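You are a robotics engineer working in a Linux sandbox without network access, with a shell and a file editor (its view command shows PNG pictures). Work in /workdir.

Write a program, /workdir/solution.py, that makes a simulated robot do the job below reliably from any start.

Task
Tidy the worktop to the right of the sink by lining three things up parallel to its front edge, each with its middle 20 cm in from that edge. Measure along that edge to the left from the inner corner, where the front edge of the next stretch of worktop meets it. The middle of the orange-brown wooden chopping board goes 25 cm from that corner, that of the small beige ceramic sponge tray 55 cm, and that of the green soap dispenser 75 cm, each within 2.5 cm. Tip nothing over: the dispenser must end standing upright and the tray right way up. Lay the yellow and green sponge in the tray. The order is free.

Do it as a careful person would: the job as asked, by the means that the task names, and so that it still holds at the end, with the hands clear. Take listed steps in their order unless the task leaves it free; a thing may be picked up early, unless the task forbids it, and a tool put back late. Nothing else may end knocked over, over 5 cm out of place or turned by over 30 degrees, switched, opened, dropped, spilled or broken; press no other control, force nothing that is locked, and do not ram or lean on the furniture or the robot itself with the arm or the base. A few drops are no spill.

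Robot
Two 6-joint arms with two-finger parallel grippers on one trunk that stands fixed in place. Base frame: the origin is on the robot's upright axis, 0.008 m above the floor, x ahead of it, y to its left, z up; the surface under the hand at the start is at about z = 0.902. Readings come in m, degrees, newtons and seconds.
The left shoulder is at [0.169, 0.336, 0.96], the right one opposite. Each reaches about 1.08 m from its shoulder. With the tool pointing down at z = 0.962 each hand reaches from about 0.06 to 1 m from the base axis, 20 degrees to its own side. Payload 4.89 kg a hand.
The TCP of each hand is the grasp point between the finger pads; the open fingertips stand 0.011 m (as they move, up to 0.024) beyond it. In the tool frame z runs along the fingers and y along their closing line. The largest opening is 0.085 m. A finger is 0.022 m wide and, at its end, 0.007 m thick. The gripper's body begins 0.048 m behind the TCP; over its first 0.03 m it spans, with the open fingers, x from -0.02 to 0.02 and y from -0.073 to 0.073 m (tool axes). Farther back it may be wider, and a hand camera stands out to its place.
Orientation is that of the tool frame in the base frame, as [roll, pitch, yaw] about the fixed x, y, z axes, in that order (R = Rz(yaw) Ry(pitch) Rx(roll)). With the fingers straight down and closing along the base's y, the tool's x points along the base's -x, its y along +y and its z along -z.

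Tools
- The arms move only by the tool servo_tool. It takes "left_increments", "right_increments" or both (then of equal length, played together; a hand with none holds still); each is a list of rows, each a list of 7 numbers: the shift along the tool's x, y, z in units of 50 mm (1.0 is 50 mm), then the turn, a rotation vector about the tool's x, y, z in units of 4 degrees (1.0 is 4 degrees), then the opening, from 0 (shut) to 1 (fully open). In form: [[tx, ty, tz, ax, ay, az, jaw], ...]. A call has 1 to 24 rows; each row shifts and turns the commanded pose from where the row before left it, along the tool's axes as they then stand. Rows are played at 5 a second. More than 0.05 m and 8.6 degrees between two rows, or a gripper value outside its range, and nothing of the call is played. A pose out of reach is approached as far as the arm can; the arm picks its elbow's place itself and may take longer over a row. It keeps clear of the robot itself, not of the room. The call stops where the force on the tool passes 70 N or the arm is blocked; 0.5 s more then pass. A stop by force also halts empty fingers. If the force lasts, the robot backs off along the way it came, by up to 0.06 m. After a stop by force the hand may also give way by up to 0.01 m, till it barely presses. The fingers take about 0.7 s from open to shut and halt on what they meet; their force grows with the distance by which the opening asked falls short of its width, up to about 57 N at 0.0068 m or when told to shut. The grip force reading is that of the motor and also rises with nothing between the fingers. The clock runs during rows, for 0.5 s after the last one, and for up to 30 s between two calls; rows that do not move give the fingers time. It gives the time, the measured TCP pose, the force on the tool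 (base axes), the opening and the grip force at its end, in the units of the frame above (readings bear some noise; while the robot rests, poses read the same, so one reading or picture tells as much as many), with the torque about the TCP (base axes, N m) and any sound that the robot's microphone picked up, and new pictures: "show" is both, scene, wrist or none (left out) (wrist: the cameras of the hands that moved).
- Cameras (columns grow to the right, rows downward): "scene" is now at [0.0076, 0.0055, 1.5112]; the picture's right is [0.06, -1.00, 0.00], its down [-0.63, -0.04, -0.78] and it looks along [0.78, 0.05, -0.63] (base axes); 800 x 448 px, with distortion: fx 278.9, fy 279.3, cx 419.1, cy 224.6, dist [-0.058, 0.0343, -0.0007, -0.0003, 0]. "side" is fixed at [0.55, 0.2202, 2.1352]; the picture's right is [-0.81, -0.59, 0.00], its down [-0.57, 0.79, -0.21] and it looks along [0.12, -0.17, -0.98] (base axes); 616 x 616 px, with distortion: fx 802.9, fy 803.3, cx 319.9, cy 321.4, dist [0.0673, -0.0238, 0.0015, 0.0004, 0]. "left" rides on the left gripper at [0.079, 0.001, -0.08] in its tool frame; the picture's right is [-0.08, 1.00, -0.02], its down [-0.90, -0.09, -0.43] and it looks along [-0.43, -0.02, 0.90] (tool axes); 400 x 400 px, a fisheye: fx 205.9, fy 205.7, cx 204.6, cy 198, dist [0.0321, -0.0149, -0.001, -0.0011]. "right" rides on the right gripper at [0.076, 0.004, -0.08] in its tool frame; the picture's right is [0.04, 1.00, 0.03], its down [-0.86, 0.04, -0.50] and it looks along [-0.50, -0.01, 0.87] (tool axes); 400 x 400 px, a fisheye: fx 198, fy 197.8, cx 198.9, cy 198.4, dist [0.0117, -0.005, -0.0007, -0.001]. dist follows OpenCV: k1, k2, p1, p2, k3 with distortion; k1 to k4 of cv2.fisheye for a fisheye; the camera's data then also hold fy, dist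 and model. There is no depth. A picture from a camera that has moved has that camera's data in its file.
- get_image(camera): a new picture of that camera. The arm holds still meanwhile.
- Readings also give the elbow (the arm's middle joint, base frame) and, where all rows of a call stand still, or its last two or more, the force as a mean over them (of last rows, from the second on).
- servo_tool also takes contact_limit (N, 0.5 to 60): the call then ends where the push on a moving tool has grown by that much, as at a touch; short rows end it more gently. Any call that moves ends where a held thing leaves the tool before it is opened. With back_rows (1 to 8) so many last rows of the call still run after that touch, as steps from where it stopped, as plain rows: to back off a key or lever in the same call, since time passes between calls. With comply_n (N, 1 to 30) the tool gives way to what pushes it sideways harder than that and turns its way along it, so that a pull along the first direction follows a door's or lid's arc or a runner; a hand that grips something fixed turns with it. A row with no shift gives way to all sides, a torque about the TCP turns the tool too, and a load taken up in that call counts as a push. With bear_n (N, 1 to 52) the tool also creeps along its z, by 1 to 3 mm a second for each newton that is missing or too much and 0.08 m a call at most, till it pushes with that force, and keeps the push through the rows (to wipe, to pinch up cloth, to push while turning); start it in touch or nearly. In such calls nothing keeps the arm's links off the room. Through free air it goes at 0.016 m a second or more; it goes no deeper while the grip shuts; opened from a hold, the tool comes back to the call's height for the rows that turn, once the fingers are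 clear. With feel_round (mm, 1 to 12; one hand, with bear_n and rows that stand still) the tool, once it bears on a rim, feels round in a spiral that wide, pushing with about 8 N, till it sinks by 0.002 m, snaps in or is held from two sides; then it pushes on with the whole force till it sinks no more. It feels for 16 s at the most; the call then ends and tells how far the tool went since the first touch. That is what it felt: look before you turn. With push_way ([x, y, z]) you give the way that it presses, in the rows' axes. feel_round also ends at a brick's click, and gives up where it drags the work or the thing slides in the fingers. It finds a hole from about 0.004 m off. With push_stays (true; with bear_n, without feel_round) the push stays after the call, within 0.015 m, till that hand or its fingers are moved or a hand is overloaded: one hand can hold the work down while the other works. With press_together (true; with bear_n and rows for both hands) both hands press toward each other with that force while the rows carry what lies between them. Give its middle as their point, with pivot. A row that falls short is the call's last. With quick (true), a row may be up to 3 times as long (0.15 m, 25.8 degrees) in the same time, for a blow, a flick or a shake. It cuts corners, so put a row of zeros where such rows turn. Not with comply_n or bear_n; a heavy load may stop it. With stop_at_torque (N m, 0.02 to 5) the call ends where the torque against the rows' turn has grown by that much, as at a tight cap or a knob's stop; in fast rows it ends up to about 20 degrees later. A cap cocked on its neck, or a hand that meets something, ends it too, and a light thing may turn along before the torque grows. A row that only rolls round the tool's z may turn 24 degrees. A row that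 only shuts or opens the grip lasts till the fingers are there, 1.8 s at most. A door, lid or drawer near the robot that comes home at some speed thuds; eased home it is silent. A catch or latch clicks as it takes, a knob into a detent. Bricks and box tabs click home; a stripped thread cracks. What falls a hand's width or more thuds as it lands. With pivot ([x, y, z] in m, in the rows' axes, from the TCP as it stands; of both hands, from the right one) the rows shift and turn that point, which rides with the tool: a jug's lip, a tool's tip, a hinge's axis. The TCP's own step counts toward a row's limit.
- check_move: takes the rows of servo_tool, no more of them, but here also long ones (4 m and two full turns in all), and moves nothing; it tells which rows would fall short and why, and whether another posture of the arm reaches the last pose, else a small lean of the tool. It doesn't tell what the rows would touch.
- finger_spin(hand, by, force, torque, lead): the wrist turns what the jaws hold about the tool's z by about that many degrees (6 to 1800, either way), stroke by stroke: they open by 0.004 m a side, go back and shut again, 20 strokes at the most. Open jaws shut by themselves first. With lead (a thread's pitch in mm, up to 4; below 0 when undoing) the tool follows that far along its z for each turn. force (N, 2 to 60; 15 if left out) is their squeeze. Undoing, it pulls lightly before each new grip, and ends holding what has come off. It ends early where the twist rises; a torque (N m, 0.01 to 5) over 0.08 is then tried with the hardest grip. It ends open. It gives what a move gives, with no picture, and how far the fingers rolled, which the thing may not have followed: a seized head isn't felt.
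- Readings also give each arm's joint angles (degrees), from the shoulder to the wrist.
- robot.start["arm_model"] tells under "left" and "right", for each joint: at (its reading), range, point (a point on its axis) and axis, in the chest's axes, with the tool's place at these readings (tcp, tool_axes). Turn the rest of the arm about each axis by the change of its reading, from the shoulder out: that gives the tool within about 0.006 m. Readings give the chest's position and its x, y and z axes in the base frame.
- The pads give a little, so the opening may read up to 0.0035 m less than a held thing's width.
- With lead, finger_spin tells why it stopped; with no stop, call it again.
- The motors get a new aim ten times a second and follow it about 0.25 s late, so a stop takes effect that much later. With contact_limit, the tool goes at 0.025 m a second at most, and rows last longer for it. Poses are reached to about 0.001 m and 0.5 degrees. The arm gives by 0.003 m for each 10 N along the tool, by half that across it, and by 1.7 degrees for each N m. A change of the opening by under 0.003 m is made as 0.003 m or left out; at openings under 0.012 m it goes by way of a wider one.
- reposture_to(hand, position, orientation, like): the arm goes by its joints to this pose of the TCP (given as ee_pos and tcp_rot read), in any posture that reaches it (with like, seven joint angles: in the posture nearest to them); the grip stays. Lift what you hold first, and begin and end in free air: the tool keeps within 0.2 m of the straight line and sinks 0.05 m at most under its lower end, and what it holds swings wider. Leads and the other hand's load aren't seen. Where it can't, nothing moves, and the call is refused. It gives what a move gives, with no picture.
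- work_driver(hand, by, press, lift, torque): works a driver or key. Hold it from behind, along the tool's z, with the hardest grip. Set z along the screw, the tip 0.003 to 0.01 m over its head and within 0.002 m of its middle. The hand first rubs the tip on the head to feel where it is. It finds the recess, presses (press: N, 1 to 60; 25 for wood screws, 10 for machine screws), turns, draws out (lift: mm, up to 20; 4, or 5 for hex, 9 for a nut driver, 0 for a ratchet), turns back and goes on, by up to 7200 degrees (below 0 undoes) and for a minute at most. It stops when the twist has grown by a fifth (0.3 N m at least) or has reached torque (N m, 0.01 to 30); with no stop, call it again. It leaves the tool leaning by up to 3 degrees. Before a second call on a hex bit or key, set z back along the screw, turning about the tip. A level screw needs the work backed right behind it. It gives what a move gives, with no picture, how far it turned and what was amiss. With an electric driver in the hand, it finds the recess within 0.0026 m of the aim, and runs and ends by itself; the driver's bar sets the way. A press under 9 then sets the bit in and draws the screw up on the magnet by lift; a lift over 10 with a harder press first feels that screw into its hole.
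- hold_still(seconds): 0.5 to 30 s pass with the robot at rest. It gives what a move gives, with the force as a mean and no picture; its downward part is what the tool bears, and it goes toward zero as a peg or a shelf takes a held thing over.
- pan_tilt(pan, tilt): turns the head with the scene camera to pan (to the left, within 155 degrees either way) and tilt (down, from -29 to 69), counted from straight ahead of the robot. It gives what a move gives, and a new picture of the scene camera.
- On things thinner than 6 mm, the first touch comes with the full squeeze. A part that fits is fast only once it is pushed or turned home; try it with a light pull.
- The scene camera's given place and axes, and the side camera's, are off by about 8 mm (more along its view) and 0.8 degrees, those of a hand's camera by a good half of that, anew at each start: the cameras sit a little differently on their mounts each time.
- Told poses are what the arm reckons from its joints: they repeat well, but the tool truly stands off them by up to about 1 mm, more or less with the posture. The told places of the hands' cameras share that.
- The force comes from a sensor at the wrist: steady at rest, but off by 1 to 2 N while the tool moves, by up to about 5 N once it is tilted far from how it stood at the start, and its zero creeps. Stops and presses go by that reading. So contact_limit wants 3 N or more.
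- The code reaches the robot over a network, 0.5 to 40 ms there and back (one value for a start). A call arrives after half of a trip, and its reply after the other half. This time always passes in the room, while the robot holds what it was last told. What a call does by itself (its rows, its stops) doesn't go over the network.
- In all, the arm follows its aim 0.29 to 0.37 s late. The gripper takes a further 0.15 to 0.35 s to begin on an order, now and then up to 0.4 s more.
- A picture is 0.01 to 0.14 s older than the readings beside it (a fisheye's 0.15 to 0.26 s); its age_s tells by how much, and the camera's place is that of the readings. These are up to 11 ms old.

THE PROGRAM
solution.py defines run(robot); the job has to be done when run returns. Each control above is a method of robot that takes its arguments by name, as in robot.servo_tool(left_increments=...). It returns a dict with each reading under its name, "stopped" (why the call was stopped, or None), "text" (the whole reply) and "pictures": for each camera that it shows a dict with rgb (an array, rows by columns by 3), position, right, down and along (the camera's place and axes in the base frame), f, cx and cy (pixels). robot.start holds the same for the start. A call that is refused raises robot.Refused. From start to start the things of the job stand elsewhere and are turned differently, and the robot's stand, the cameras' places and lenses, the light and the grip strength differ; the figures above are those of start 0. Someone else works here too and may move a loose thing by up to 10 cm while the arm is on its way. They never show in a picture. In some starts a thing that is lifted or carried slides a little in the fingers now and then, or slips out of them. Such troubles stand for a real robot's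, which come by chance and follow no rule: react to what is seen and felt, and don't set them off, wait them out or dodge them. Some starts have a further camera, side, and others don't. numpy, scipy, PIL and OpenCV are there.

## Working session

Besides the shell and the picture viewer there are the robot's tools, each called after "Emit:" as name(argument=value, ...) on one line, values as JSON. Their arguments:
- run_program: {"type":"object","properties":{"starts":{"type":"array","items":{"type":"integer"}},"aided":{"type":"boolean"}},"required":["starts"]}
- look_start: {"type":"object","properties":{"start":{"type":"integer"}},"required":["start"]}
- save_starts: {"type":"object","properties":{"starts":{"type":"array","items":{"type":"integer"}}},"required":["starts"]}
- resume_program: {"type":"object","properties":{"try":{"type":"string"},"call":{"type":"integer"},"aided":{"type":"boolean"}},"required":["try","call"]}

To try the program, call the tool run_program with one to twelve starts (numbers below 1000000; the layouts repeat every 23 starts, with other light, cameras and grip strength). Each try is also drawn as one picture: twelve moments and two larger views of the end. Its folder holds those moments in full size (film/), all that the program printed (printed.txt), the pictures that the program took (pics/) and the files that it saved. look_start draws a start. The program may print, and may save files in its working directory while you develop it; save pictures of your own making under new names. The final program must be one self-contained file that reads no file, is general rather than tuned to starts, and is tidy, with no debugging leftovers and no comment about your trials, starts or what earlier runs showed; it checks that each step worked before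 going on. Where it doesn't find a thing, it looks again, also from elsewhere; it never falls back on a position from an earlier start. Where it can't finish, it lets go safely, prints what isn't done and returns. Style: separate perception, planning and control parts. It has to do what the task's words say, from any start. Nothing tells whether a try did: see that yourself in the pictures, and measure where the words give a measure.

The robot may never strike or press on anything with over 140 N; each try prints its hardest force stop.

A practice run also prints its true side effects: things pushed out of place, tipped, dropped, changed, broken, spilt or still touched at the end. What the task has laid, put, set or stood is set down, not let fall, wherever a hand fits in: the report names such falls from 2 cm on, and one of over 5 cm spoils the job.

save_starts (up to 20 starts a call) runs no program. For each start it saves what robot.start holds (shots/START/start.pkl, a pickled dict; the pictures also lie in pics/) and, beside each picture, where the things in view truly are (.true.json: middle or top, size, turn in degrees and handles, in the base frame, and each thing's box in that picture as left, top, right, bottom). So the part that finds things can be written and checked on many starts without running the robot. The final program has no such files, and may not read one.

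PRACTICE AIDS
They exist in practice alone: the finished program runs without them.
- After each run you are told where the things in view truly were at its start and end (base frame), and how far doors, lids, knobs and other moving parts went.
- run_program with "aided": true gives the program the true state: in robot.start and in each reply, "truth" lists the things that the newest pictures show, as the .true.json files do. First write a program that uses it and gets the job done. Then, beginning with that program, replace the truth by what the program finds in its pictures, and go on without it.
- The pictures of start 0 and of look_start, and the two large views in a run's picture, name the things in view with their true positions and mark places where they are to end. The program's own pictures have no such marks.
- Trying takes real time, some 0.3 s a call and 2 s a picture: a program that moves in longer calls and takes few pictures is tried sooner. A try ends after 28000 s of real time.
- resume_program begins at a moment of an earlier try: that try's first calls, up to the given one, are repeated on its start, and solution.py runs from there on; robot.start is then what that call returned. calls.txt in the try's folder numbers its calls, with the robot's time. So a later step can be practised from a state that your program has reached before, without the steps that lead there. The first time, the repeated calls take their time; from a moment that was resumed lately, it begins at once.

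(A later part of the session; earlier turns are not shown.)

```bash
cd /workdir && cat src/40_plan.py
```

```text
# --------------------------------------------------------------------------------------------------
# Planning
# --------------------------------------------------------------------------------------------------

TRAVEL_HEIGHT, BOARD_PLAY = 0.28, 0.012
STANDOFFS = {BOARD: (0.09, 0.05, 0.02), TRAY: (0.13, 0.06, 0.028), SPONGE: (0.13, 0.06, 0.028),
             DISPENSER: (0.14, 0.1, 0.07, 0.045, 0.022)}
# How high each thing is carried over the bare worktop, and over what lies on it.
LIFTS = {BOARD: (0.0, 0.0), TRAY: (0.012, 0.044), SPONGE: (0.016, 0.04), DISPENSER: (0.009, 0.042)}
HELD_OPENINGS = {BOARD: FULL_OPENING, TRAY: 0.005, SPONGE: 0.045, DISPENSER: 0.052}
# Costs: the most that a move may have to be taken at once, and that of taking a thing up a second time.
COMFORTABLE = 4.5
STAGING_COSTS = {BOARD: 4.0, TRAY: 20.0, SPONGE: 3.0, DISPENSER: 30.0}
# The planes that bound each fixture, as outward normal and offset in the worktop's frame.
FIXTURES = {
    "corner cupboard, door ajar": [(0, 1, 0, -0.1), (0, 0, -1, 0.44), (-0.9, 0.43, 0, 0.19)],
    "side cupboard, door ajar": [(0, 1, 0, 0.03), (0, 0, -1, 0.44), (-0.43, 0.9, 0, 0.12)],
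    "air fryer": [(0, 1, 0, 0.12), (-1, 0, 0, 0.21)],
    "tap": [(0, -1, 0, 1.15), (-1, 0, 0, 0.3)],
}


@dataclass(frozen=True, eq=False)
class Grasp:
    """The tool's pose in a thing's frame, once the shutting fingers have turned that frame by the skew.

    A rough grasp only serves to bring a thing to where it can be taken better.
    """
    hold: np.ndarray
    opening: float
    cost: float
    skew: float = 0.0
    rough: bool = False

    def on(self, thing):
        return thing.pose @ turn("z", self.skew) @ self.hold


@dataclass(frozen=True, eq=False)
class Move:
    """A hand's way of taking a thing to the goal, with the other hand's grasp if that has to help.

    The route lists the thing's poses on the way.
    """
    name: str
    hand: str
    grasp: Grasp
    goal: np.ndarray
    cost: float
    helping: Grasp = None
    route: tuple = ()

    @property
    def parts(self):
        """The move as each of the hands in it makes it."""
        if self.helping is None:
            return [self]
        return [self, replace(self, hand=other_hand(self.hand), grasp=self.helping, helping=self.grasp)]


def cheapest(*moves):
    return min(filter(None, moves), key=lambda move: move.cost, default=None)


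def board_grasps(board, heading):
    """The board is too wide for the jaws, so the open fingers come down beside it, to push it that way."""
    half = SECTIONS[BOARD][-1][2 if heading % 180 else 1] * board.scale
    for lean, spin in product((0, 15), (0, 180)):
        tips = turn("z", heading) @ shift(-half - BOARD_PLAY - FINGER_WIDTH / 2, 0, 0.006 + lean / 10000)
        hold = tips @ pointing(0, lean) @ turn("z", spin) @ shift(0, 0, -fingertip_reach(FULL_OPENING))
        yield Grasp(hold, FULL_OPENING, lean / 50 + (spin == 0) / 4)


def tray_grasps(tray):
    """The fingers pinch a wall, leaning as it does."""
    long_walls = [(heading, 0.037, offset, 35 * abs(offset))
                  for heading in (90, 270) for offset in (0, -0.018, 0.018, -0.036, 0.036)]
    end_walls = [(heading, 0.082, 0, 2.5) for heading in (0, 180)]
    for (heading, out, offset, cost), spin in product(long_walls + end_walls, (-90, 90)):
        tips = turn("z", heading) @ shift(-out * tray.scale, offset, 0.0105) @ pointing(0, 18)
        yield Grasp(tips @ turn("z", spin) @ shift(0, 0, -fingertip_reach(0)), 0.028, cost)


def sponge_grasps(sponge):
    """The fingers take the long sides. Only nearly square grasps leave them room to open in the tray."""
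    skews, pitches, rolls = (0, -8, 8, -20, 20, -30, 30), (0, -15, 15, -28, 28, -42), (0, -14, 14, -26, 26)
    for end, skew, pitch, roll in product((0, 180), skews, pitches, rolls):
        rough = abs(skew) > 10 or abs(pitch) > 30 or roll != 0
        sines = np.abs(np.sin(np.radians([pitch, roll])))
        height = max(0.42 * sponge.height + 0.006 * sines[0], 0.003 + sines @ (0.011, 0.036))
        tips = shift(0, 0, height) @ turn("x", roll) @ pointing(0, pitch)
        cost = (skew / 22) ** 2 + (pitch / 40) ** 2 + (roll / 14) ** 2
        yield Grasp(tips @ shift(0, 0, -fingertip_reach(0.045)), FULL_OPENING if rough else 0.072, cost,
                    end + skew, rough)


def dispenser_grasps(dispenser):
    """The fingers take the bottle from the side, so that the hand stays clear of the pump."""
    for heading, lean in product(range(0, 360, 12), (58, 66)):
        hold = shift(0, 0, 0.57 * dispenser.height) @ pointing(0, lean) @ shift(0, 0, -0.005)
        yield Grasp(hold, FULL_OPENING, (lean - 58) / 20, heading)


GRASPS = {TRAY: tray_grasps, SPONGE: sponge_grasps, DISPENSER: dispenser_grasps}


def goal_of(scene, name):
    """Where a thing is to end: the long ones lie along the front edge."""
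    if name == SPONGE:
        return scene.things[TRAY].pose @ shift(0, 0, TRAY_FLOOR)
    return scene.worktop @ shift(FROM_EDGE, FROM_CORNER[name]) @ turn("z", 90)


def shortfall(gaps, wanted, hard=True):
    """A cost that grows as a gap falls short of the wanted one; if hard, infinite once it is shut."""
    cost = 4 * np.maximum(0, 1 - gaps / wanted) ** 2
    return np.where(gaps > 0, cost, np.inf) if hard else cost


def gaps_to(tree, spheres):
    """The gap from each set of spheres to a tree's points, where that is small enough to matter."""
    radii = spheres[..., 3]
    return (tree.query(spheres[..., :3], distance_upper_bound=radii.max() + 0.05)[0] - radii).min(1)


class Planner:
    """Chooses grasps, routes and ways that are in reach and keep the arms off everything else."""

    def __init__(self, hands, scene):
        self.hands, self.scene, self.failures, self.parkings = hands, scene, [], {}

    def parking(self, hand):
        """The hand's place out to its own side, as far out as the room allows."""
        key = hand, self.scene.worktop.tobytes()
        if key not in self.parkings:
            arm, height = self.hands.arms[hand], self.scene.worktop[2, 3] + TRAVEL_HEIGHT
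            sides = np.arange(0.56, 0.3, -0.02) if hand == "left" else np.arange(-0.5, -0.3, 0.02)
            poses = np.array([shift(0.42, side, height) @ pointing() for side in sides])
            spheres = arm.spheres(arm.solve(poses)[0], FULL_OPENING) + (0, 0, 0, 0.02)
            self.parkings[key] = poses[self.room_cost(spheres).argmin()]
        return self.parkings[key]

    def room_cost(self, spheres):
        """The cost of nearness to the worktop, the wall, the fixtures and the robot's trunk."""
        centres, radii = transform(inverse(self.scene.worktop), spheres[..., :3]), spheres[..., 3]
        inward, leftward, height = np.moveaxis(centres, -1, 0)
        top = np.maximum(height + np.where(radii > 0.01, -0.004, 0.02), np.minimum(-inward, leftward))
        girth = np.interp(spheres[..., 2], *TRUNK_PROFILE)
        trunk = np.hypot(spheres[..., 0] - TRUNK_X, spheres[..., 1]) - girth
        limits = [(top, 0.015), (WORKTOP_DEPTH - inward, 0.015), (trunk, 0.02)]
        for planes in map(np.transpose, FIXTURES.values()):
            limits.append(((centres @ planes[:3] + planes[3]).max(2), 0.03))
        return sum(shortfall((gaps - radii).min(1), wanted) for gaps, wanted in limits)

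    def crowding(self, spheres, without=(), touching=(), hard=True):
        """The cost of nearness to things and clutter. The fingers may be at those that they are touching."""
        cost = shortfall(gaps_to(self.scene.clutter, spheres), 0.02, hard=False)
        for name, thing in self.scene.things.items():
            if name in touching:
                cost += shortfall(gaps_to(thing.tree, spheres[:, spheres[0, :, 3] > 0.0165]), 0.008)
            elif name not in without:
                cost += shortfall(gaps_to(thing.tree, spheres), 0.05 if name == DISPENSER else 0.02, hard)
        return cost

    def risk(self, hand, poses, opening, without=(), touching=(), others=None):
        """How unwelcome each tool pose is: zero with room all round, infinite where it is impossible.

        The other hand is taken to be parked, unless its poses are given.
        """
        arm, other_arm = self.hands.arms[hand], self.hands.arms[other_hand(hand)]
        joints, margin = arm.solve(poses)
        cost = shortfall(margin, 18)
        reached = np.isfinite(cost)
        if reached.any():
            others = self.parking(other_hand(hand))[None] if others is None else others[reached]
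            spheres = arm.spheres(joints[reached], opening)
            other = other_arm.spheres(other_arm.solve(others)[0], 0)
            bulky = spheres[0, :, 3] > 0.03
            pairs = [(spheres[:, bulky], other[:, bulky]), (spheres[:, Arm.HAND], spheres[:, Arm.FOREARM])]
            pairs += [(spheres[:, part], spheres[:, Arm.UPPER_ARM]) for part in (Arm.HAND, Arm.WRIST)]
            cost[reached] += sum(shortfall(gaps_between(a, b) - 0.02, 0.025) for a, b in pairs)
            cost[reached] += self.room_cost(spheres) + self.crowding(spheres, without, touching)
        return cost

    def move_risk(self, move, frames, back=0.0):
        """The risk for the hands of a move, drawn back that far, with the thing in each of the frames."""
        tools = {part.hand: frames @ part.grasp.hold @ shift(0, 0, -back) for part in move.parts}
        carried = self.carried(move.name)
        return sum(self.risk(hand, poses, move.grasp.opening, carried, others=tools.get(other_hand(hand)))
                   for hand, poses in tools.items())

    def way_risk(self, hand, waypoints):
        """The worst risk for the empty hand once it has left the first waypoint."""
        poses = along(waypoints, 0.02, 8)
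        poses = poses[min(2, len(poses) - 1):]
        others = np.broadcast_to(self.hands.pose(other_hand(hand)), poses.shape)
        return self.risk(hand, poses, self.hands.opening(hand), others=others).max()

    def exits(self, hand, pose):
        """The best few poses to which the hand gets straight from this one, by choice high above it."""
        rise = max(0, self.scene.worktop[2, 3] + TRAVEL_HEIGHT - pose[2, 3])
        steps = np.unique(list(product((0, -0.1, 0.1), (0, -0.1, 0.1), (rise, rise / 2, 0))), axis=0)
        exits = np.array([shift(*step) @ pose for step in steps])
        cost = 8 * np.abs(steps - (0, 0, rise)).sum(1) + [self.way_risk(hand, [pose, end]) for end in exits]
        return exits[np.argsort(cost)[:min(5, np.isfinite(cost).sum())]]

    def ways(self, hand, start, target):
        """Ways to try, the plainest first: over the top of everything unless the target is near."""
        if apart(start, target)[0] < 0.12:
            yield [target]
        for up, over in product(self.exits(hand, start), self.exits(hand, target)):
            x, y, z = (up[:3, 3] + over[:3, 3]) / 2
            yield [up, over, target]
            for ahead in (x, 0.55):
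                yield [up, shift(ahead, y, z) @ pointing(), over, target]
        yield [shift(0.6, *(start + target)[1:3, 3] / 2) @ pointing(), target]

    def way_to(self, hand, target):
        """Waypoints that take the empty hand to the target, or None."""
        start, best, least = self.hands.pose(hand), None, np.inf
        unavoidable = self.way_risk(hand, [target])
        for way in self.ways(hand, start, target):
            cost = self.way_risk(hand, [start, *way])
            if cost < least - 0.5 and self.hands.can_follow(hand, way):
                best, least = way, cost
            if least <= unavoidable + 1:
                break
        return best

    def viewpoint(self, hand, wanted):
        """The nearest comfortable pose to the one wanted for a look, or None."""
        changes = np.array(list(product((0, -0.06, 0.06, -0.12, 0.12, 0.18), (0, -0.06, 0.06), (0, -25, 25))))
        poses = np.array([shift(x, y) @ wanted @ turn("z", spin) for x, y, spin in changes])
        cost = self.risk(hand, poses, FULL_OPENING) + np.abs(changes) @ (3, 4, 0.01)
        return poses[cost.argmin()] if np.isfinite(cost.min()) else None

    def next_move(self, names):
        """The first comfortable move for one of these things, else the least awkward; or None."""
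        best = None
        for name in names:
            move = self.best_of(self.direct_options(name))
            if not (move and move.cost < COMFORTABLE):
                move = cheapest(move, self.best_of(self.staging_options(name), STAGING_COSTS[name]))
            best = cheapest(best, move)
            if best and best.cost < COMFORTABLE:
                break
        return best

    def best_of(self, options, surcharge=0.0):
        """The move that is cheapest once it has a route, or None."""
        best = None
        for option in sorted(options, key=lambda option: option.cost)[:8]:
            if option.cost + 0.7 >= (best.cost if best else np.inf):
                break
            best = cheapest(best, self.routed(option))
        return best and replace(best, cost=best.cost + surcharge)

    def direct_options(self, name):
        """The moves, as yet without a route, that take a thing to its goal."""
        thing, step = self.scene.things[name], 15 if name == DISPENSER else 180
        goals = [goal_of(self.scene, name) @ turn("z", angle) for angle in range(0, 360, step)]
        if name == BOARD:
            return self.clampings(thing, min(goals, key=lambda goal: apart(thing.pose, goal)[1]))
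        return self.carryings(thing, [grasp for grasp in GRASPS[name](thing) if not grasp.rough], goals)

    def staging_options(self, name):
        """The moves, as yet without a route, that bring a thing to where it can be taken better."""
        thing = self.scene.things[name]
        if name == BOARD:
            return self.nudges(thing)
        spots = transform(self.scene.worktop, grid(np.arange(0.3, 0.44, 0.03), np.arange(0.3, 0.85, 0.03)))
        spots = spots[np.linalg.norm(spots - thing.place, axis=-1) > 0.05]
        others = [other.body() for other in self.scene.things.values() if other is not thing]
        room = np.minimum(cKDTree(np.vstack([self.scene.clutter.data, *others])).query(spots)[0], 0.09)
        order = np.argsort(np.linalg.norm(spots - thing.place, axis=1) - 10 * room)
        goals = [shift(*spot) @ turn("z", 45 * step) for spot in spots[order[:6:3]] for step in range(8)]
        return self.carryings(thing, list(GRASPS[name](thing)), goals)

    def carried(self, name):
        return (TRAY, SPONGE) if name == TRAY and self.scene.sponge_offset() is not None else (name,)

    def clampings(self, board, goal):
        """The hands hold the board by opposite sides."""
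        for heading in range(0, 360, 90):
            for right, left in product(board_grasps(board, heading), board_grasps(board, heading + 180)):
                yield self.weighed(Move(BOARD, "right", right, goal, right.cost + left.cost, helping=left))

    def nudges(self, board):
        """One hand pushes the board toward where both can get at it, but not near the front edge."""
        handy = self.scene.worktop @ shift(FROM_EDGE, 0.4)
        for hand, heading in product(HANDS, range(0, 360, 90)):
            goal = board.pose @ turn("z", heading) @ shift(0.08) @ turn("z", -heading)
            gain = apart(board.pose, handy)[0] - apart(goal, handy)[0]
            if gain > 0.02 and (inverse(self.scene.worktop) @ goal)[0, 3] > 0.07:
                for grasp in board_grasps(board, heading):
                    yield self.weighed(Move(BOARD, hand, grasp, goal, grasp.cost + 0.1 / gain))

    def weighed(self, move):
        """A move of the board, with the risk at its two ends added to its cost."""
        ends = np.array([self.scene.things[BOARD].pose, move.goal])
        risk = np.max([self.move_risk(move, ends, back) for back in (0, STANDOFFS[BOARD][0])])
        return replace(move, cost=move.cost + risk)

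    def carryings(self, thing, grasps, goals):
        return [move for hand in HANDS for move in self.carryings_by(hand, thing, grasps, goals)]

    def carryings_by(self, hand, thing, grasps, goals):
        """The moves with one of the grasps to one of the goals whose two ends this hand can manage."""
        name = thing.name
        touching = (SPONGE, TRAY) if name == SPONGE else (name,)
        backs = np.array([shift(0, 0, -back) for back in (0, 0.02, 0.06, STANDOFFS[name][0])])

        def end_costs(poses, opening, without):
            ends = (np.array(poses)[:, None] @ backs).reshape(-1, 4, 4)
            at_hand = [other for other in touching if other not in without]
            return self.risk(hand, ends, opening, without, at_hand).reshape(len(poses), -1).max(1)

        picks = []
        for opening in {grasp.opening for grasp in grasps}:
            group = [grasp for grasp in grasps if grasp.opening == opening]
            poses = [grasp.on(thing) for grasp in group]
            for grasp, pose, cost in zip(group, poses, end_costs(poses, opening, ())):
                setbacks = sum(failure[:2] == (name, hand) and apart(pose, failure[2])[1] < 20
                               for failure in self.failures)
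                picks.append((cost + grasp.cost + setbacks + apart(pose, pointing())[1] / 200, grasp, pose))
        picks = [pick for pick in sorted(picks, key=lambda pick: pick[0])[:12] if np.isfinite(pick[0])]
        for cost, grasp, pose in picks:
            places = [goal @ grasp.hold for goal in goals]
            extras = end_costs(places, grasp.opening, self.carried(name))
            for goal, place, extra in zip(goals, places, extras):
                if np.isfinite(extra):
                    yield Move(name, hand, grasp, goal, cost + extra + apart(pose, place)[1] / 90)

    def routed(self, move):
        """The move with its best route: low, and rather round what is in the way than over it; or None."""
        thing, carried, (low, high) = self.scene.things[move.name], self.carried(move.name), LIFTS[move.name]
        start = thing.pose @ turn("z", move.grasp.skew)
        rim = np.insert(RIMS[move.name] * thing.scale, 3, 0.002, axis=1)
        load = np.vstack([np.linspace(a, b, int(np.linalg.norm(b - a) / 0.012) + 1, endpoint=False)
                          for a, b in zip(rim, np.roll(rim, 1, 0))])
        holds = np.array([part.grasp.hold for part in move.parts])
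        gripper = np.vstack(moved_spheres(holds, hand_spheres(HELD_OPENINGS[move.name])))

        def crowding(poses):
            return np.maximum(*(self.crowding(moved_spheres(poses, part), carried, hard=False)
                                for part in (load, gripper)))

        spots = transform(self.scene.worktop, grid(np.arange(0.1, 0.56, 0.07), np.arange(0.2, 0.88, 0.07)))
        turned = between(start, move.goal, (0, 0.5, 1))
        vias = [turned[1]]
        if move.name != BOARD or move.helping:  # What is only pushed can't be steered.
            vias += [shift(*(spot - pose[:3, 3])) @ pose for spot in spots.reshape(-1, 3) for pose in turned]
        lengths = np.array([apart(start, via)[0] + apart(via, move.goal)[0] for via in vias])
        efforts = 8 * (lengths - lengths[0]) + 0.2 * (np.arange(len(vias)) > 0)
        best, bar = None, 12.0
        for index in np.argsort(efforts):
            if efforts[index] > bar:
                break
            route = along([start, vias[index], move.goal], 0.022, 8)
            route[:, 2, 3] = self.scene.worktop[2, 3] + low
            low_crowding = crowding(route)
            hop = ndimage.binary_dilation(low_crowding > crowding(shift(0, 0, high - low) @ route) + 0.8)
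            route[hop, 2, 3] += high - low
            nearness = crowding(route) if hop.any() else low_crowding
            cost = efforts[index] + np.maximum(0, nearness - max(nearness[-1], nearness[0] / 2)).sum() / 2
            cost += hop.sum() * (0.12 if move.name == SPONGE else 0.3)
            if cost < bar:
                cost += self.move_risk(move, route).mean()
            if cost < bar:
                best, bar = replace(move, cost=move.cost + cost, route=tuple(route)), cost - 0.3
        return best

    def over_tray(self, move, held):
        """The held sponge's pose once it has gone level to the tray's middle; None if there is no way."""
        tray = self.scene.things[TRAY].pose
        swing = wrapped(heading_of(tray) - heading_of(held), 180)
        over = shift(*(tray - held)[:2, 3]) @ held @ turn("z", swing)
        way = along([held, over], 0.02, 8) @ move.grasp.hold
        risk = self.risk(move.hand, way, move.grasp.opening, (SPONGE, TRAY))
        return over if np.isfinite(risk).all() else None
```

```bash
cd /workdir && cat src/50_control.py src/60_job.py
```

```text
# --------------------------------------------------------------------------------------------------
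# Control
# --------------------------------------------------------------------------------------------------

ROWS_PER_CALL, ROW_SHIFT, ROW_TURN = 24, 0.05, 4.0
# Paces, as the metres and the degrees of one row.
BRISK, STEADY, GENTLE = (0.04, 8.0), (0.012, 3.0), (0.003, 1.5)
TOUCH_FORCE, WIPING_FORCE, CLAMPING_FORCE = 4.0, 16.0, 20.0


class Mishap(Exception):
    """A step that didn't work."""


class Displaced(Mishap):
    """A thing is no longer where the step took it to be."""


def standing(rows):
    """A path that goes nowhere for so many rows."""
    return np.tile(np.eye(4), (rows + 1, 1, 1))


class Hands:
    """Moves the two arms, and keeps their latest readings and their cameras' mounts."""

    def __init__(self, robot):
        self.robot, self.state = robot, robot.start
        self.arms = {hand: Arm(robot.start, hand) for hand in HANDS}
        self.mounts = {hand: np.zeros(6) for hand in HANDS}
        self.jaws = {hand: min(1.0, self.opening(hand) / FULL_OPENING) for hand in HANDS}
        self.holding = False

    def pose(self, hand):
        return shift(*self.state[f"{hand}_ee_pos"]) @ turn("xyz", self.state[f"{hand}_tcp_rot"])

    def opening(self, hand):
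        return max(0.0, self.state[f"{hand}_gripper_width"])

    def spheres(self, hand):
        joints = np.radians(self.state[f"{hand}_joint angles"])[self.arms[hand].used]
        return self.arms[hand].spheres(joints[None], self.opening(hand))[0]

    def look(self, hand):
        """A view from the hand's camera, once the hand has come to rest."""
        self.state = self.robot.hold_still(seconds=0.5)
        picture = self.robot.get_image(camera=hand)["pictures"][hand]
        return View(hand, picture, np.vstack([self.spheres(each) for each in HANDS]), self.mounts[hand])

    def increments(self, hand, path):
        """The rows that take a hand from each pose of a path to the next."""
        steps = inverse(path[:-1]) @ path[1:]
        turns = Rotation.from_matrix(steps[:, :3, :3]).as_rotvec(degrees=True)
        jaws = np.full(len(steps), self.jaws[hand])
        return np.column_stack([steps[:, :3, 3] / ROW_SHIFT, turns / ROW_TURN, jaws]).tolist()

    def path(self, hand, waypoints, pace):
        return along([self.pose(hand), *waypoints], *pace)

    def can_follow(self, hand, waypoints):
        """Whether the robot itself finds the way in reach and clear of its own body."""
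        path = self.path(hand, waypoints, BRISK)
        path = path[np.unique(np.linspace(0, len(path) - 1, ROWS_PER_CALL + 1).round().astype(int))]
        try:
            reply = self.robot.check_move(**{f"{hand}_increments": self.increments(hand, path)})
        except self.robot.Refused:
            return False
        return "fall short" not in reply["text"]

    def play(self, paths, **options):
        """Takes one hand or both along their paths; gives the reason why they were stopped, or None."""
        for first in range(0, max(map(len, paths.values())) - 1, ROWS_PER_CALL):
            rows = {f"{hand}_increments": self.increments(hand, path[first:first + ROWS_PER_CALL + 1])
                    for hand, path in paths.items()}
            try:
                self.state = self.robot.servo_tool(**rows, **options)
            except self.robot.Refused as refusal:
                raise Mishap(f"a move was refused: {refusal}") from refusal
            if "left the tool" in (self.state["stopped"] or "") and self.holding:
                self.holding = False
                raise Displaced("it slipped out of the fingers")
            if self.state["stopped"]:
                return self.state["stopped"]
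        return None

    def follow(self, paths, **options):
        """Plays the paths and makes sure that the hands arrive."""
        stopped = self.play(paths, **options)
        if stopped or not all(near(self.pose(hand), path[-1], 0.012, 4) for hand, path in paths.items()):
            raise Mishap(stopped or "the hand fell short")

    def move(self, hand, waypoints, pace=BRISK, **options):
        try:
            self.follow({hand: self.path(hand, waypoints, pace)}, **options)
        except Mishap as mishap:
            if "left the tool" not in str(mishap):  # Else the fingers only came off what they had touched.
                raise
            self.follow({hand: self.path(hand, waypoints, pace)}, **options)

    def feel_along(self, hand, waypoints, pace, force):
        """Goes through the waypoints only as far as the push on the hand stays under the force."""
        self.play({hand: self.path(hand, waypoints, pace)}, contact_limit=force)

    def clamp(self):
        """Presses the hands toward each other, and makes sure that something is between them."""
        stopped = self.play(dict.fromkeys(HANDS, standing(8)), press_together=True, bear_n=CLAMPING_FORCE)
        if stopped or min(np.linalg.norm(self.state[f"{hand}_force"]) for hand in HANDS) < CLAMPING_FORCE / 2:
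            raise Mishap(stopped or "it isn't between the hands")

    def shove(self, hands, poses):
        """Moves the hands along with a thing that goes from the first of the poses through the others."""
        changes = along(poses, *STEADY) @ inverse(poses[0])
        self.follow({hand: changes @ self.pose(hand) for hand in hands})

    def ease_off(self, targets):
        """Draws the hands back to poses close by, all at once, so that neither pushes the thing on."""
        fractions = np.linspace(0, 1, 7)
        self.play({hand: between(self.pose(hand), pose, fractions) for hand, pose in targets.items()})

    def grip(self, hand, opening):
        """Drives the fingers toward the opening; gives the opening at which they halt."""
        self.jaws[hand] = float(np.clip(opening / FULL_OPENING, 0, 1))
        for _ in range(3):
            before = self.opening(hand)
            if abs(before - opening) < 0.002:
                break
            self.play({hand: standing(1)})
            if abs(self.opening(hand) - before) < 0.001:
                break
        return self.opening(hand)


# --------------------------------------------------------------------------------------------------
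# The job
# --------------------------------------------------------------------------------------------------

ORDER = (BOARD, TRAY, SPONGE, DISPENSER)
MOST_ATTEMPTS = 8
# The middle of the region in which the worktop's corner is sought.
SEARCH_FRAME = shift(0.35, -0.6, 0.91)
# Looks over the worktop: the hand, in from the edge, left of the corner, heading, lean.
FIRST_LOOKS = [("right", 0.22, 0.36, 0, 0), ("right", 0.19, 0.5, 40, -15), ("right", 0.09, 0.28, -40, -5)]
SPARE_LOOKS = [("right", 0.08, 0.4, 0, -15), ("right", 0.1, 0.2, 45, -15), ("right", 0.25, 0.5, -30, -10)]
RIGHT_LOOKS = [("right", 0.12, 0.13, 30, -10), ("right", 0.28, 0.4, 10, 20)]
LEFT_LOOKS = [("left", 0.12, 0.72, 0, 0), ("left", 0.3, 0.58, -40, 20), ("left", 0.32, 0.74, 30, 25),
              ("left", 0.36, 0.72, -75, 0)]
LAST_LOOKS = [("left", FROM_EDGE, 0.65, 0, 10), ("right", FROM_EDGE, 0.35, 0, 10)]
# The opening asked while a thing is held, and the readings that tell that it is.
SQUEEZES = {TRAY: 0.0, SPONGE: 0.04, DISPENSER: 0.036}
HELD_WIDTHS = {TRAY: (0.0015, 0.009), SPONGE: (0.034, 0.056), DISPENSER: (0.043, 0.06)}
OPENING_IN_TRAY = 0.057


class Job:
    def __init__(self, robot):
        self.hands, self.scene = Hands(robot), Scene(SEARCH_FRAME)
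        self.planner = Planner(self.hands, self.scene)
        self.attempts = dict.fromkeys(ORDER, 0)
        self.placings = dict.fromkeys(ORDER, 0)

    # ---- Getting about ----

    def travel(self, hand, target):
        way = self.planner.way_to(hand, target)
        if way is None:
            raise Mishap(f"the {hand} hand has no free way")
        self.hands.move(hand, way)

    def park(self, hand):
        if apart(self.hands.pose(hand), self.planner.parking(hand))[0] > 0.025:
            self.travel(hand, self.planner.parking(hand))

    # ---- Looking ----

    def views(self, looks):
        """The views from those of the looks that the hands can get to, taken one by one."""
        for hand, inward, leftward, heading, lean in looks:
            wanted = self.scene.worktop @ shift(inward, leftward, TRAVEL_HEIGHT) @ pointing(heading, lean)
            pose = self.planner.viewpoint(hand, wanted)
            self.park(other_hand(hand))
            way = None if pose is None else self.planner.way_to(hand, pose)
            if way:
                self.hands.move(hand, way)
                self.hands.grip(hand, FULL_OPENING)
                yield self.hands.look(hand)

    def sees(self, hand, name):
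        """Looks from where the hand is; tells whether the thing shows."""
        return name in self.scene.observe(self.hands.look(hand), name)

    def calibrate(self, hand, views, height_spread):
        """Finds the mount of a hand's camera and the worktop's height; tells whether that worked."""
        for _ in range(2):
            found = calibrate(views, self.scene.worktop[2, 3], height_spread) if views else None
            if found is None:
                return False
            self.hands.mounts[hand], height = found
            self.scene.worktop = shift(0, 0, height - self.scene.worktop[2, 3]) @ self.scene.worktop
            for view in views:
                view.remount(self.hands.mounts[hand])
        return True

    def find_worktop(self, views, reach, swing, witnesses):
        """Puts the worktop's frame on its inner corner, adding to the views till that shows."""
        spare_views = self.views(SPARE_LOOKS)
        while True:
            if self.calibrate("right", views, 0.02):
                edge = find_front_edge(views, self.scene.worktop, reach, swing)
                corner = None if edge is None else find_corner(views, edge, witnesses)
                if corner is not None:
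                    self.scene.worktop = corner
                    return
            views.append(next(spare_views, None))
            if views[-1] is None:
                raise Mishap("the worktop's front edge and inner corner weren't found")

    def survey(self):
        """Finds the worktop and all that is on it."""
        views = list(self.views(FIRST_LOOKS))
        self.find_worktop(views, reach=0.22, swing=14, witnesses=1)
        views += self.views(RIGHT_LOOKS)
        self.find_worktop(views, reach=0.03, swing=2, witnesses=2)
        left_views = list(self.views(LEFT_LOOKS))
        self.calibrate("left", left_views, 0.0005)
        self.scene.take_stock(views + left_views)
        for name in ORDER:
            if name not in self.scene.things:
                self.locate(name)

    def locate(self, name):
        """Looks for a thing from above where it was, then from all round; forgets it if it never shows."""
        looks = LEFT_LOOKS + RIGHT_LOOKS + LAST_LOOKS[::-1]
        self.scene.distrust(name)
        if name in self.scene.things:
            place = self.scene.things[name].place
            inward, leftward, _ = transform(inverse(self.scene.worktop), place)
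            hand = "left" if place[1] > 0 else "right"
            looks.insert(0, (hand, min(inward, 0.35), leftward, 0, 20 * (inward > 0.35)))
        if not any(name in self.scene.observe(view, name) for view in self.views(looks)):
            self.scene.things.pop(name, None)

    def inspect(self):
        """Looks at every thing afresh."""
        for name in ORDER:
            self.scene.distrust(name)
        seen = set().union(*map(self.scene.observe, self.views(LAST_LOOKS)))
        for name in ORDER:
            if name not in seen:
                self.locate(name)

    # ---- Handling ----

    def approach(self, move):
        """Brings the hand onto the thing in stages, and looks after each whether it still lies there."""
        hand, name = move.hand, move.name
        aim = planned = move.grasp.on(self.scene.things[name])
        self.travel(hand, aim @ shift(0, 0, -STANDOFFS[name][0]))
        self.hands.grip(hand, move.grasp.opening)
        for standoff in (*STANDOFFS[name][1:], 0):
            if not self.sees(hand, name):
                raise Mishap("it doesn't show where it was")
            aim = move.grasp.on(self.scene.things[name])
            if not near(aim, planned, 0.02, 10):
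                raise Displaced("it lies elsewhere now")
            self.hands.move(hand, [aim @ shift(0, 0, -standoff)], STEADY, contact_limit=TOUCH_FORCE + 1)
        if self.sees(hand, name) and not near(move.grasp.on(self.scene.things[name]), aim, 0.012, 10):
            raise Displaced("it lies elsewhere now")

    def slide(self, move):
        """Slides the board along the route, clamped if both hands are at it, and takes them off it."""
        def middle():
            return between(self.as_held(move).pose, self.as_held(move.parts[-1]).pose, [0.5])[0]

        try:
            if move.helping:
                self.hands.clamp()
            self.hands.shove([part.hand for part in move.parts], [middle(), *move.route[1:]])
        finally:
            board = self.scene.things[BOARD] = Thing(BOARD, middle())
            self.hands.ease_off({part.hand: part.grasp.on(board) for part in move.parts})

    def as_held(self, move):
        return Thing(move.name, self.hands.pose(move.hand) @ inverse(move.grasp.hold))

    def convey(self, move, poses, pace=STEADY):
        """Takes what the hand holds through the poses, and makes sure that it is still in the fingers."""
        self.hands.move(move.hand, [pose @ move.grasp.hold for pose in poses], pace)
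        held = self.scene.things[move.name] = self.as_held(move)
        least, most = HELD_WIDTHS[move.name]
        if not least < self.hands.opening(move.hand) < most:
            raise Mishap("it isn't in the fingers")
        if not shows_at(self.hands.look(move.hand), self.scene.worktop, held):
            raise Mishap("it doesn't show in the fingers")

    def carry(self, move):
        """Takes the thing along the route, and sets it down at the goal or wherever something goes amiss."""
        lift = move.route[0][2, 3] - self.scene.things[move.name].place[2]
        self.hands.holding = True
        try:
            self.hands.grip(move.hand, SQUEEZES[move.name])
            self.convey(move, [shift(0, 0, lift) @ self.as_held(move).pose], GENTLE)
            self.convey(move, move.route[1:])
            if move.name == SPONGE and self.scene.sponge_offset() is not None:
                self.follow_tray(move)
        finally:
            self.set_down(move)

    def follow_tray(self, move):
        """Brings the sponge over the tray as that lies now; failing that, takes it back."""
        for _ in range(3):
            if not self.sees(move.hand, TRAY):
                break
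            held = self.as_held(move).pose
            over = self.planner.over_tray(move, held)
            if over is None:
                break
            if near(held, over, 0.005, 5):
                return
            self.convey(move, [over])
        height = move.route[-1][2, 3]
        self.convey(move, [shift(0, 0, height - pose[2, 3]) @ pose for pose in move.route[::-1]])
        raise Displaced("the tray lies elsewhere now")

    def set_down(self, move):
        """Lowers the thing till it stands, unless it has slipped out, and lets go of it."""
        hand, name = move.hand, move.name
        lying = self.scene.things[name] = at_rest(self.as_held(move), self.scene.worktop, self.scene.things)
        still_held, self.hands.holding = self.hands.holding, False
        if still_held:
            beyond = -0.003 if name == SPONGE else 0.003  # The squeezed sponge bulges downward.
            lowest = shift(0, 0, -beyond) @ lying.pose @ move.grasp.hold
            self.hands.feel_along(hand, [lowest], GENTLE, TOUCH_FORCE)
        if still_held and name == SPONGE:
            self.wipe_off(move, lying)
        else:
            self.hands.grip(hand, move.grasp.opening)

    def wipe_off(self, move, sponge):
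        """Foam clings to the pads, so they are wiped off it, and rise by stages while it is seen to stay."""
        def tool(ahead, height, angle=0):
            return sponge.pose @ shift(ahead, 0, height) @ turn("z", angle) @ move.grasp.hold

        def stays(height):
            self.hands.move(move.hand, [tool(0, height)], STEADY)
            self.scene.things[SPONGE] = sponge
            self.sees(move.hand, SPONGE)
            seen = self.scene.things[SPONGE]  # If it has come up too, it fits badly or looks too large.
            return seen.doubt < 0.007 and seen.scale < 1.05

        for twist in (0, 10, 12, 15):
            wipe = [tool(0.01 * way, -0.002, twist * way) for way in (0, 1, -1, 0)]
            self.hands.grip(move.hand, OPENING_IN_TRAY)
            self.hands.feel_along(move.hand, wipe, STEADY, WIPING_FORCE)
            self.hands.move(move.hand, [tool(0, 0.013)], STEADY)
            self.hands.grip(move.hand, OPENING_IN_TRAY + 0.013)
            if stays(0.021) and stays(0.04):
                return

    def withdraw(self, move):
        """Draws the hand back from the thing the way it came in, as far as the arm allows."""
        tool = self.hands.pose(move.hand)
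        grasp_level = self.scene.worktop[2, 3] + move.grasp.hold[2, 3]
        back = STANDOFFS[move.name][0] + (tool[2, 3] - grasp_level) / tool[2, 2]
        if back > 0.005:
            ways = [[tool @ shift(0, 0, -share * back)] for share in (1, 0.8, 0.6)]
            way = next((way for way in ways if self.hands.can_follow(move.hand, way)), ways[-1])
            self.hands.move(move.hand, way, STEADY)

    def attempt(self, move):
        """Makes a move. Whatever comes of it, the hand ends empty and the thing is looked at again."""
        hand, name = move.hand, move.name
        before, blamed = self.scene.things[name], False
        self.attempts[name] += 1
        try:
            self.park(other_hand(hand))
            for part in move.parts:
                self.approach(part)
            (self.slide if name == BOARD else self.carry)(move)
            self.placings[name] += 1
        except Mishap as mishap:
            print(f"Starting again with the {name}: {mishap}")
            blamed = not isinstance(mishap, Displaced)
        for part in move.parts:
            self.withdraw(part)
        if not self.sees(hand, name):
            self.locate(name)
        if blamed or near(self.scene.things.get(name, before).pose, before.pose, 0.008, 5):
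            self.planner.failures.append((name, hand, move.grasp.on(before)))

    # ---- The whole ----

    def in_place(self, name):
        """Whether a thing was seen at its goal. The bar is set high at first, well inside what is asked."""
        thing = self.scene.things.get(name)
        if thing is None or thing.doubt >= UNSEEN:
            return False
        if name == SPONGE:
            offset = self.scene.sponge_offset()
            return offset is not None and (np.abs(transform(offset, RIMS[SPONGE])[:, :2]) < TRAY_INSIDE).all()
        offset = inverse(goal_of(self.scene, name)) @ thing.pose
        leeway = min(1 + 0.3 * self.placings[name], 2.2)
        askew = name != DISPENSER and abs(wrapped(heading_of(offset), 180)) > 2.5 * leeway
        return np.linalg.norm(offset[:2, 3]) < 0.009 * leeway and not askew

    def undone(self):
        return [name for name in ORDER if not self.in_place(name)]

    def next_move(self):
        names = [name for name in self.undone()
                 if name in self.scene.things and self.attempts[name] < MOST_ATTEMPTS]
        if TRAY in names or TRAY not in self.scene.things:
            names = [name for name in names if name != SPONGE]
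        return self.planner.next_move(names)

    def work(self):
        """Makes moves till a fresh look at everything calls for no more."""
        self.survey()
        inspected = False
        while True:
            move = self.next_move()
            if move is None and inspected:
                return
            inspected = move is None
            try_step(self.inspect if inspected else partial(self.attempt, move))


def try_step(step):
    try:
        step()
    except Mishap as mishap:
        print(f"A step was broken off: {mishap}")


def run(robot):
    job = Job(robot)
    try_step(job.work)
    for hand in HANDS:
        try_step(partial(job.park, hand))
    print("Not done: " + ", ".join(job.undone()) if job.undone() else "Everything is in its place.")
```

```bash
cd /workdir && cat dev/t34.py; cat dev/debug.py; ls runs | tail -40; ls dev
```

```text
exec(open('/workdir/dev/lib.py').read())
name={'b':BOARD,'t':TRAY,'s':SPONGE,'d':DISPENSER}[sys.argv[1]]; ims=[]
for a in sys.argv[2:]:
  run,ids=a.split(':'); run='runs/'+run; V,arms=load_views(run); L=pickle.load(open(run+'/log.pkl','rb'))
  for i in map(int,ids.split(',')):
    v=V[i]; e=L[i]; v.remount(e['mount']); W=e['worktop']; K={n:Thing(n,*t) for n,t in e['things'].items()}
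    masks,fill=colour_masks(v,W,name); im=v.rgb.copy(); m=masks[0]&v.clear
    im[~v.clear]//=3; im[m&~ndimage.binary_erosion(m)]=(255,0,255)
    th=fit_outline(v,v.clear,m,at_rest(K[name],W,K))
    if th:
        o=outside_of(v,th.outline(),v.pixel_rays); inner=v.clear&(o<-.001); around=v.clear&(o>.002)&(o<.01); im[np.abs(o)<.0004]=(255,255,0)
        print(i,'fill %.2f mask %.2f around %.2f inview %.2f scale %.2f'%(fill[inner].mean(),m[inner].mean(),m[around].mean(),v.sample(v.clear,th.body()[None,::5]).mean(),th.scale),'score %.2f'%likeness(v,v.clear,m,fill,th,.35))
    ims.append(im[::-1,::-1])
tile(ims,3)


# ---- DEBUG (dev only) ----
import pickle, time as _time
_TN={BOARD:'wooden chopping board',TRAY:'sponge tray',SPONGE:'sponge',DISPENSER:'soap dispenser'}
_T={}; _LOG=[]; _OUT=[]; _J=[]
def _say(*a): _OUT.append('%5.1f '%(_J[0].hands.state['time_s'] if _J else 0)+' '.join(str(x) for x in a))
def _true(name):
    t=_T.get(_TN[name])
    if t is None: return None
    if 'corners' in t:
        c=np.array(t['corners'])[:,:2]; e=max([c[1]-c[0],c[2]-c[1]],key=np.linalg.norm)
        return np.array(t['centre']),np.degrees(np.arctan2(e[1],e[0])),t.get('tilt'),t.get('foot_top_z',[0])[0]
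    return np.array(t['centre']),t.get('yaw',0),t.get('tilt'),t.get('foot_top_z',[0])[0]
def _cmp(th):
    t=_true(th.name); uv=transform(inverse(_J[0].scene.worktop),th.place)
    s='%s(u%.3f v%.3f d%.0f s%.2f'%(th.name[-4:],uv[1],uv[0],th.doubt*1000,th.scale)
    if t: s+=' e%s/%.0f t%s'%(np.round((th.place-t[0])[:2]*1000).astype(int),0 if th.name==DISPENSER else wrapped(heading_of(th.pose)-t[1],180),t[2])
    return s+')'
class _Robot:
    def __init__(s,r): s.r=r; s.start=s.take(r.start); s.Refused=r.Refused
    def take(s,rep):
        for t in rep.get('truth') or []: _T[t['name']]=t
        return rep
    def __getattr__(s,n):
        def f(**kw):
            rep=s.take(getattr(s.r,n)(**kw))
            if n=='get_image': _LOG.append(dict(tag='%d'%len(_LOG),cam=kw['camera'],pic=rep['pictures'][kw['camera']],st={**{k:v for k,v in _J[0].hands.state.items() if k not in('pictures','truth')},'arm_model':s.start['arm_model']},T=dict(_T),mount=_J[0].hands.mounts.get(kw['camera']),worktop=_J[0].scene.worktop,things={n:(t.pose,t.scale,t.doubt) for n,t in _J[0].scene.things.items()}))
            if n=='servo_tool':
              for h in [h for h in HANDS if h+'_increments' in kw]:
                rows=kw[h+'_increments']
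                if rep['stopped'] or len(kw)>1 or len(rows)==1 or _J[0].hands.holding: _say('   servo',h[0],len(rows),{k:v for k,v in kw.items() if 'incr' not in k},'h%.4f'%(rep[h+'_ee_pos'][2]-_J[0].scene.worktop[2,3]),'F',rep[h+'_force'],'M',rep[h+'_moment'],'w',rep[h+'_gripper_width'],rep[h+'_gripper_force'],(rep['stopped'] or '')[:90])
            if n=='check_move' and 'fall short' in rep['text']: _say('CHECK',rep['text'][:160])
            return rep
        return f
def _wrap(cls,name,after):
    old=getattr(cls,name)
    def new(self,*a,**k):
        t=_time.process_time(); r=old(self,*a,**k); after(self,r,_time.process_time()-t,*a); return r
    setattr(cls,name,new)
def _frame(self,r,t,*a):
    s=''
    if 'sink worktop' in _T:
        w=_T['sink worktop']; d=inverse(shift(*w['top'])@turn('z',w['yaw']+90)@shift(-0.15,-0.54))@self.scene.worktop; s='err %s yaw %.2f'%(np.round(d[:3,3]*1000,1),heading_of(d))
    _say('worktop',np.round(self.scene.worktop[:3,3],4),'%.2f'%heading_of(self.scene.worktop),s,'%.1fs'%t)
_wrap(Job,'find_worktop',_frame)
_wrap(Scene,'observe',lambda s,r,t,v,*a:_say('#%d'%(len(_LOG)-1),v.camera[0],*[_cmp(s.things[n]) for n in ORDER if n in r]))
_wrap(Scene,'take_stock',lambda s,r,t,v:(_say('stock',*[_cmp(x) for x in s.things.values()],s.clutter.n,'%.1fs'%t),np.save('clutter.npy',s.clutter.data)))
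_wrap(Planner,'next_move',lambda s,m,t,n:_say('PLAN',None if m is None else '%s %s c%.1f g%.1f skew%.0f hop%d rough%d'%(m.name,m.hand,m.cost,m.grasp.cost,m.grasp.skew,sum(p[2,3]-s.scene.worktop[2,3]>.03 for p in m.route),m.grasp.rough),'%.1fs'%t))
def _held(s,r,t,m,*a):
    tr=_true(m.name); tool=s.hands.pose(m.hand)
    _say('#%d'%(len(_LOG)-1),'held','' if not tr else 'true centre %s tilt %s foot %.3f'%(np.round(transform(m.grasp.hold@inverse(tool),tr[0])*1000,1),tr[2],tr[3]-s.scene.worktop[2,3]))
_wrap(Job,'convey',_held)
_wrap(Job,'__init__',lambda s,r,t,*a:_J.append(s))
_print=print
def print(*a): _say('PRINT',*a); _print(*a)
_run=run
def run(robot):
    try: _run(_Robot(robot))
    finally:
        open('debug.txt','w').write('\n'.join(_OUT)+'\n'); pickle.dump(_LOG,open('log.pkl','wb'))
014_start31
014_start33
015_start46
015_start48
015_start49
015_start50
015_start52
015_start53
015_start55
015_start57
015_start58
015_start63
015_start64
015_start65
016_start48
017_start48
017_start55
017_start57
018_start53
019_start53
020_start47
020_start48
020_start51
020_start53
020_start54
020_start56
020_start57
020_start59
020_start60
020_start61
020_start67
020_start68
021_start48
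021_start54
021_start67
022_start49
022_start55
022_start58
022_start62
022_start66
bad.py
base.py
body.pkl
cal_005_start1.pkl
cal_005_start11.pkl
cal_005_start13.pkl
cal_005_start15.pkl
cal_005_start19.pkl
cal_005_start22.pkl
cal_005_start3.pkl
cal_005_start4.pkl
cal_005_start6.pkl
cal_005_start8.pkl
cam.py
debug.py
e1.py
e2.py
e3.py
e4.py
e5.py
e6.py
e7.py
e8.py
force_nudge.py
inject_slip.py
lib.py
m.png
m2.png
mlog.py
mm.py
montage.py
sec.py
sponges.pkl
t1.py
t10.py
t11.py
t12.py
t13.py
t14.py
t15.py
t16.py
t17.py
t18.py
t19.py
t2.py
t20.py
t21.py
t22.py
t23.py
t24.py
t25.py
t26.py
t27.py
t28.py
t29.py
t3.py
t30.py
t31.py
t32.py
t33.py
t34.py
t4.py
t5.py
t6.py
t7.py
t8.py
t9.py
truth.py
truthjob.py
whisk.py
```

```bash
cd /workdir && cat dev/lib.py; cat dev/t33.py; nproc
```

```text
import glob,pickle,sys,time
exec(compile(''.join(open(f).read() for f in sorted(glob.glob('/workdir/src/*.py'))),'ALL','exec'))
np.set_printoptions(precision=4,suppress=True,linewidth=170)
def true_frame(T):
    w=T['sink worktop']; return shift(*w['top'])@turn('z',w['yaw']+90)@shift(-0.15,-0.54)
def load_views(run):
    L=pickle.load(open(run+'/log.pkl','rb'))
    n=int(run.split('start')[-1]); s0=L[0]['st'] if 'arm_model' in L[0]['st'] else pickle.load(open(f'/workdir/shots/{n}/start.pkl','rb'))
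    arms={h:Arm(s0,h) for h in HANDS}; V=[]
    for e in L:
        sp=np.vstack([arms[h].spheres(np.radians(e['st'][h+'_joint angles'])[arms[h].used][None],e['st'][h+'_gripper_width'])[0] for h in HANDS])
        v=View(e['cam'],e['pic'],sp,np.zeros(6)); v.tag=e['tag']; v.T=e['T']; v.st=e['st']; V.append(v)
    return V,arms
def tile(ims,cols,fn='/workdir/dev/m.png'):
    ims=list(ims)
    while len(ims)%cols: ims.append(np.zeros_like(ims[0]))
    cv2.imwrite(fn,np.vstack([np.hstack(ims[i:i+cols]) for i in range(0,len(ims),cols)]).clip(0,255).astype(np.uint8)[...,::-1])
import os
def calibrated(run):
    V,arms=load_views(run); z=V[0].T['sink worktop']['top'][2]; fn='/workdir/dev/cal_'+os.path.basename(run)+'.pkl'
    if os.path.exists(fn): M=pickle.load(open(fn,'rb'))
    else:
        M={}
        for h in HANDS:
            vs=[v for v in V if v.camera==h][:7]
            for it in range(2):
                M[h]=calibrate(vs,z,0.0003)[0]
                for v in vs: v.remount(M[h])
        pickle.dump(M,open(fn,'wb'))
    for v in V:
        if v.camera in M: v.remount(M[v.camera])
    return V,arms
TN={BOARD:'wooden chopping board',TRAY:'sponge tray',SPONGE:'sponge',DISPENSER:'soap dispenser'}
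def true_thing(T,name):
    t=T[TN[name]]
    if 'corners' in t:
        c=np.array(t['corners'])[:,:2]; e=max([c[1]-c[0],c[2]-c[1]],key=np.linalg.norm)
        return Thing(name,shift(*t['centre'][:2],t['centre'][2]-0.013)@turn('z',np.degrees(np.arctan2(e[1],e[0]))))
    return Thing(name,shift(*t['centre'][:2],t['foot_top_z'][0])@turn('z',t['yaw']))
def sil(v,pts,pad=0):
    ax=unit(pts.mean(0)-v.eye); B=np.linalg.svd(ax[None])[2][1:]; d=pts-v.eye; eq=ConvexHull(d@B.T/(d@ax)[:,None]).equations
    r=v.pixel_rays@v.pose[:3,:3].T; dd=r@ax; return ((r@B.T/np.maximum(dd,1e-3)[...,None])@eq[:,:2].T+eq[:,2]).max(2)<pad
exec(open('/workdir/dev/t12.py').read().split("if __name__")[0])
for i in map(int,sys.argv[1:]):
    st,T=load(i); F=true_frame(T); sc=Scene(SEARCH_FRAME); H=FakeHands(st); P=Planner(H,sc); Q=Planner(H,Scene(F)); out=[]; t0=time.time()
    H.p={h:shift(*st[h+'_ee_pos'])@turn('xyz',st[h+'_tcp_rot']) for h in HANDS}; Q.scene.things={n:true_thing(T,n) for n in TN}
    def go(h,t,tag):
        w=None if t is None else P.way_to(h,t)
        if w is None: out.append(tag+':X'); return
        r=Q.way_risk(h,[H.p[h],*w]); H.p[h]=t
        if r>1.5: out.append('%s:%.1f'%(tag,r))
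    for k,(h,v,u,hd,ln) in enumerate(FIRST_LOOKS+RIGHT_LOOKS+LEFT_LOOKS+LAST_LOOKS+SPARE_LOOKS):
        if k==3: sc.worktop=F
        o=other_hand(h)
        if apart(H.p[o],P.parking(o))[0]>.025: go(o,P.parking(o),'park%d'%k)
        go(h,P.viewpoint(h,sc.worktop@shift(v,u,TRAVEL_HEIGHT)@pointing(hd,ln)),str(k))
    print(i,*out,'%.0fs'%(time.time()-t0),end=' | ',flush=True)
2
```

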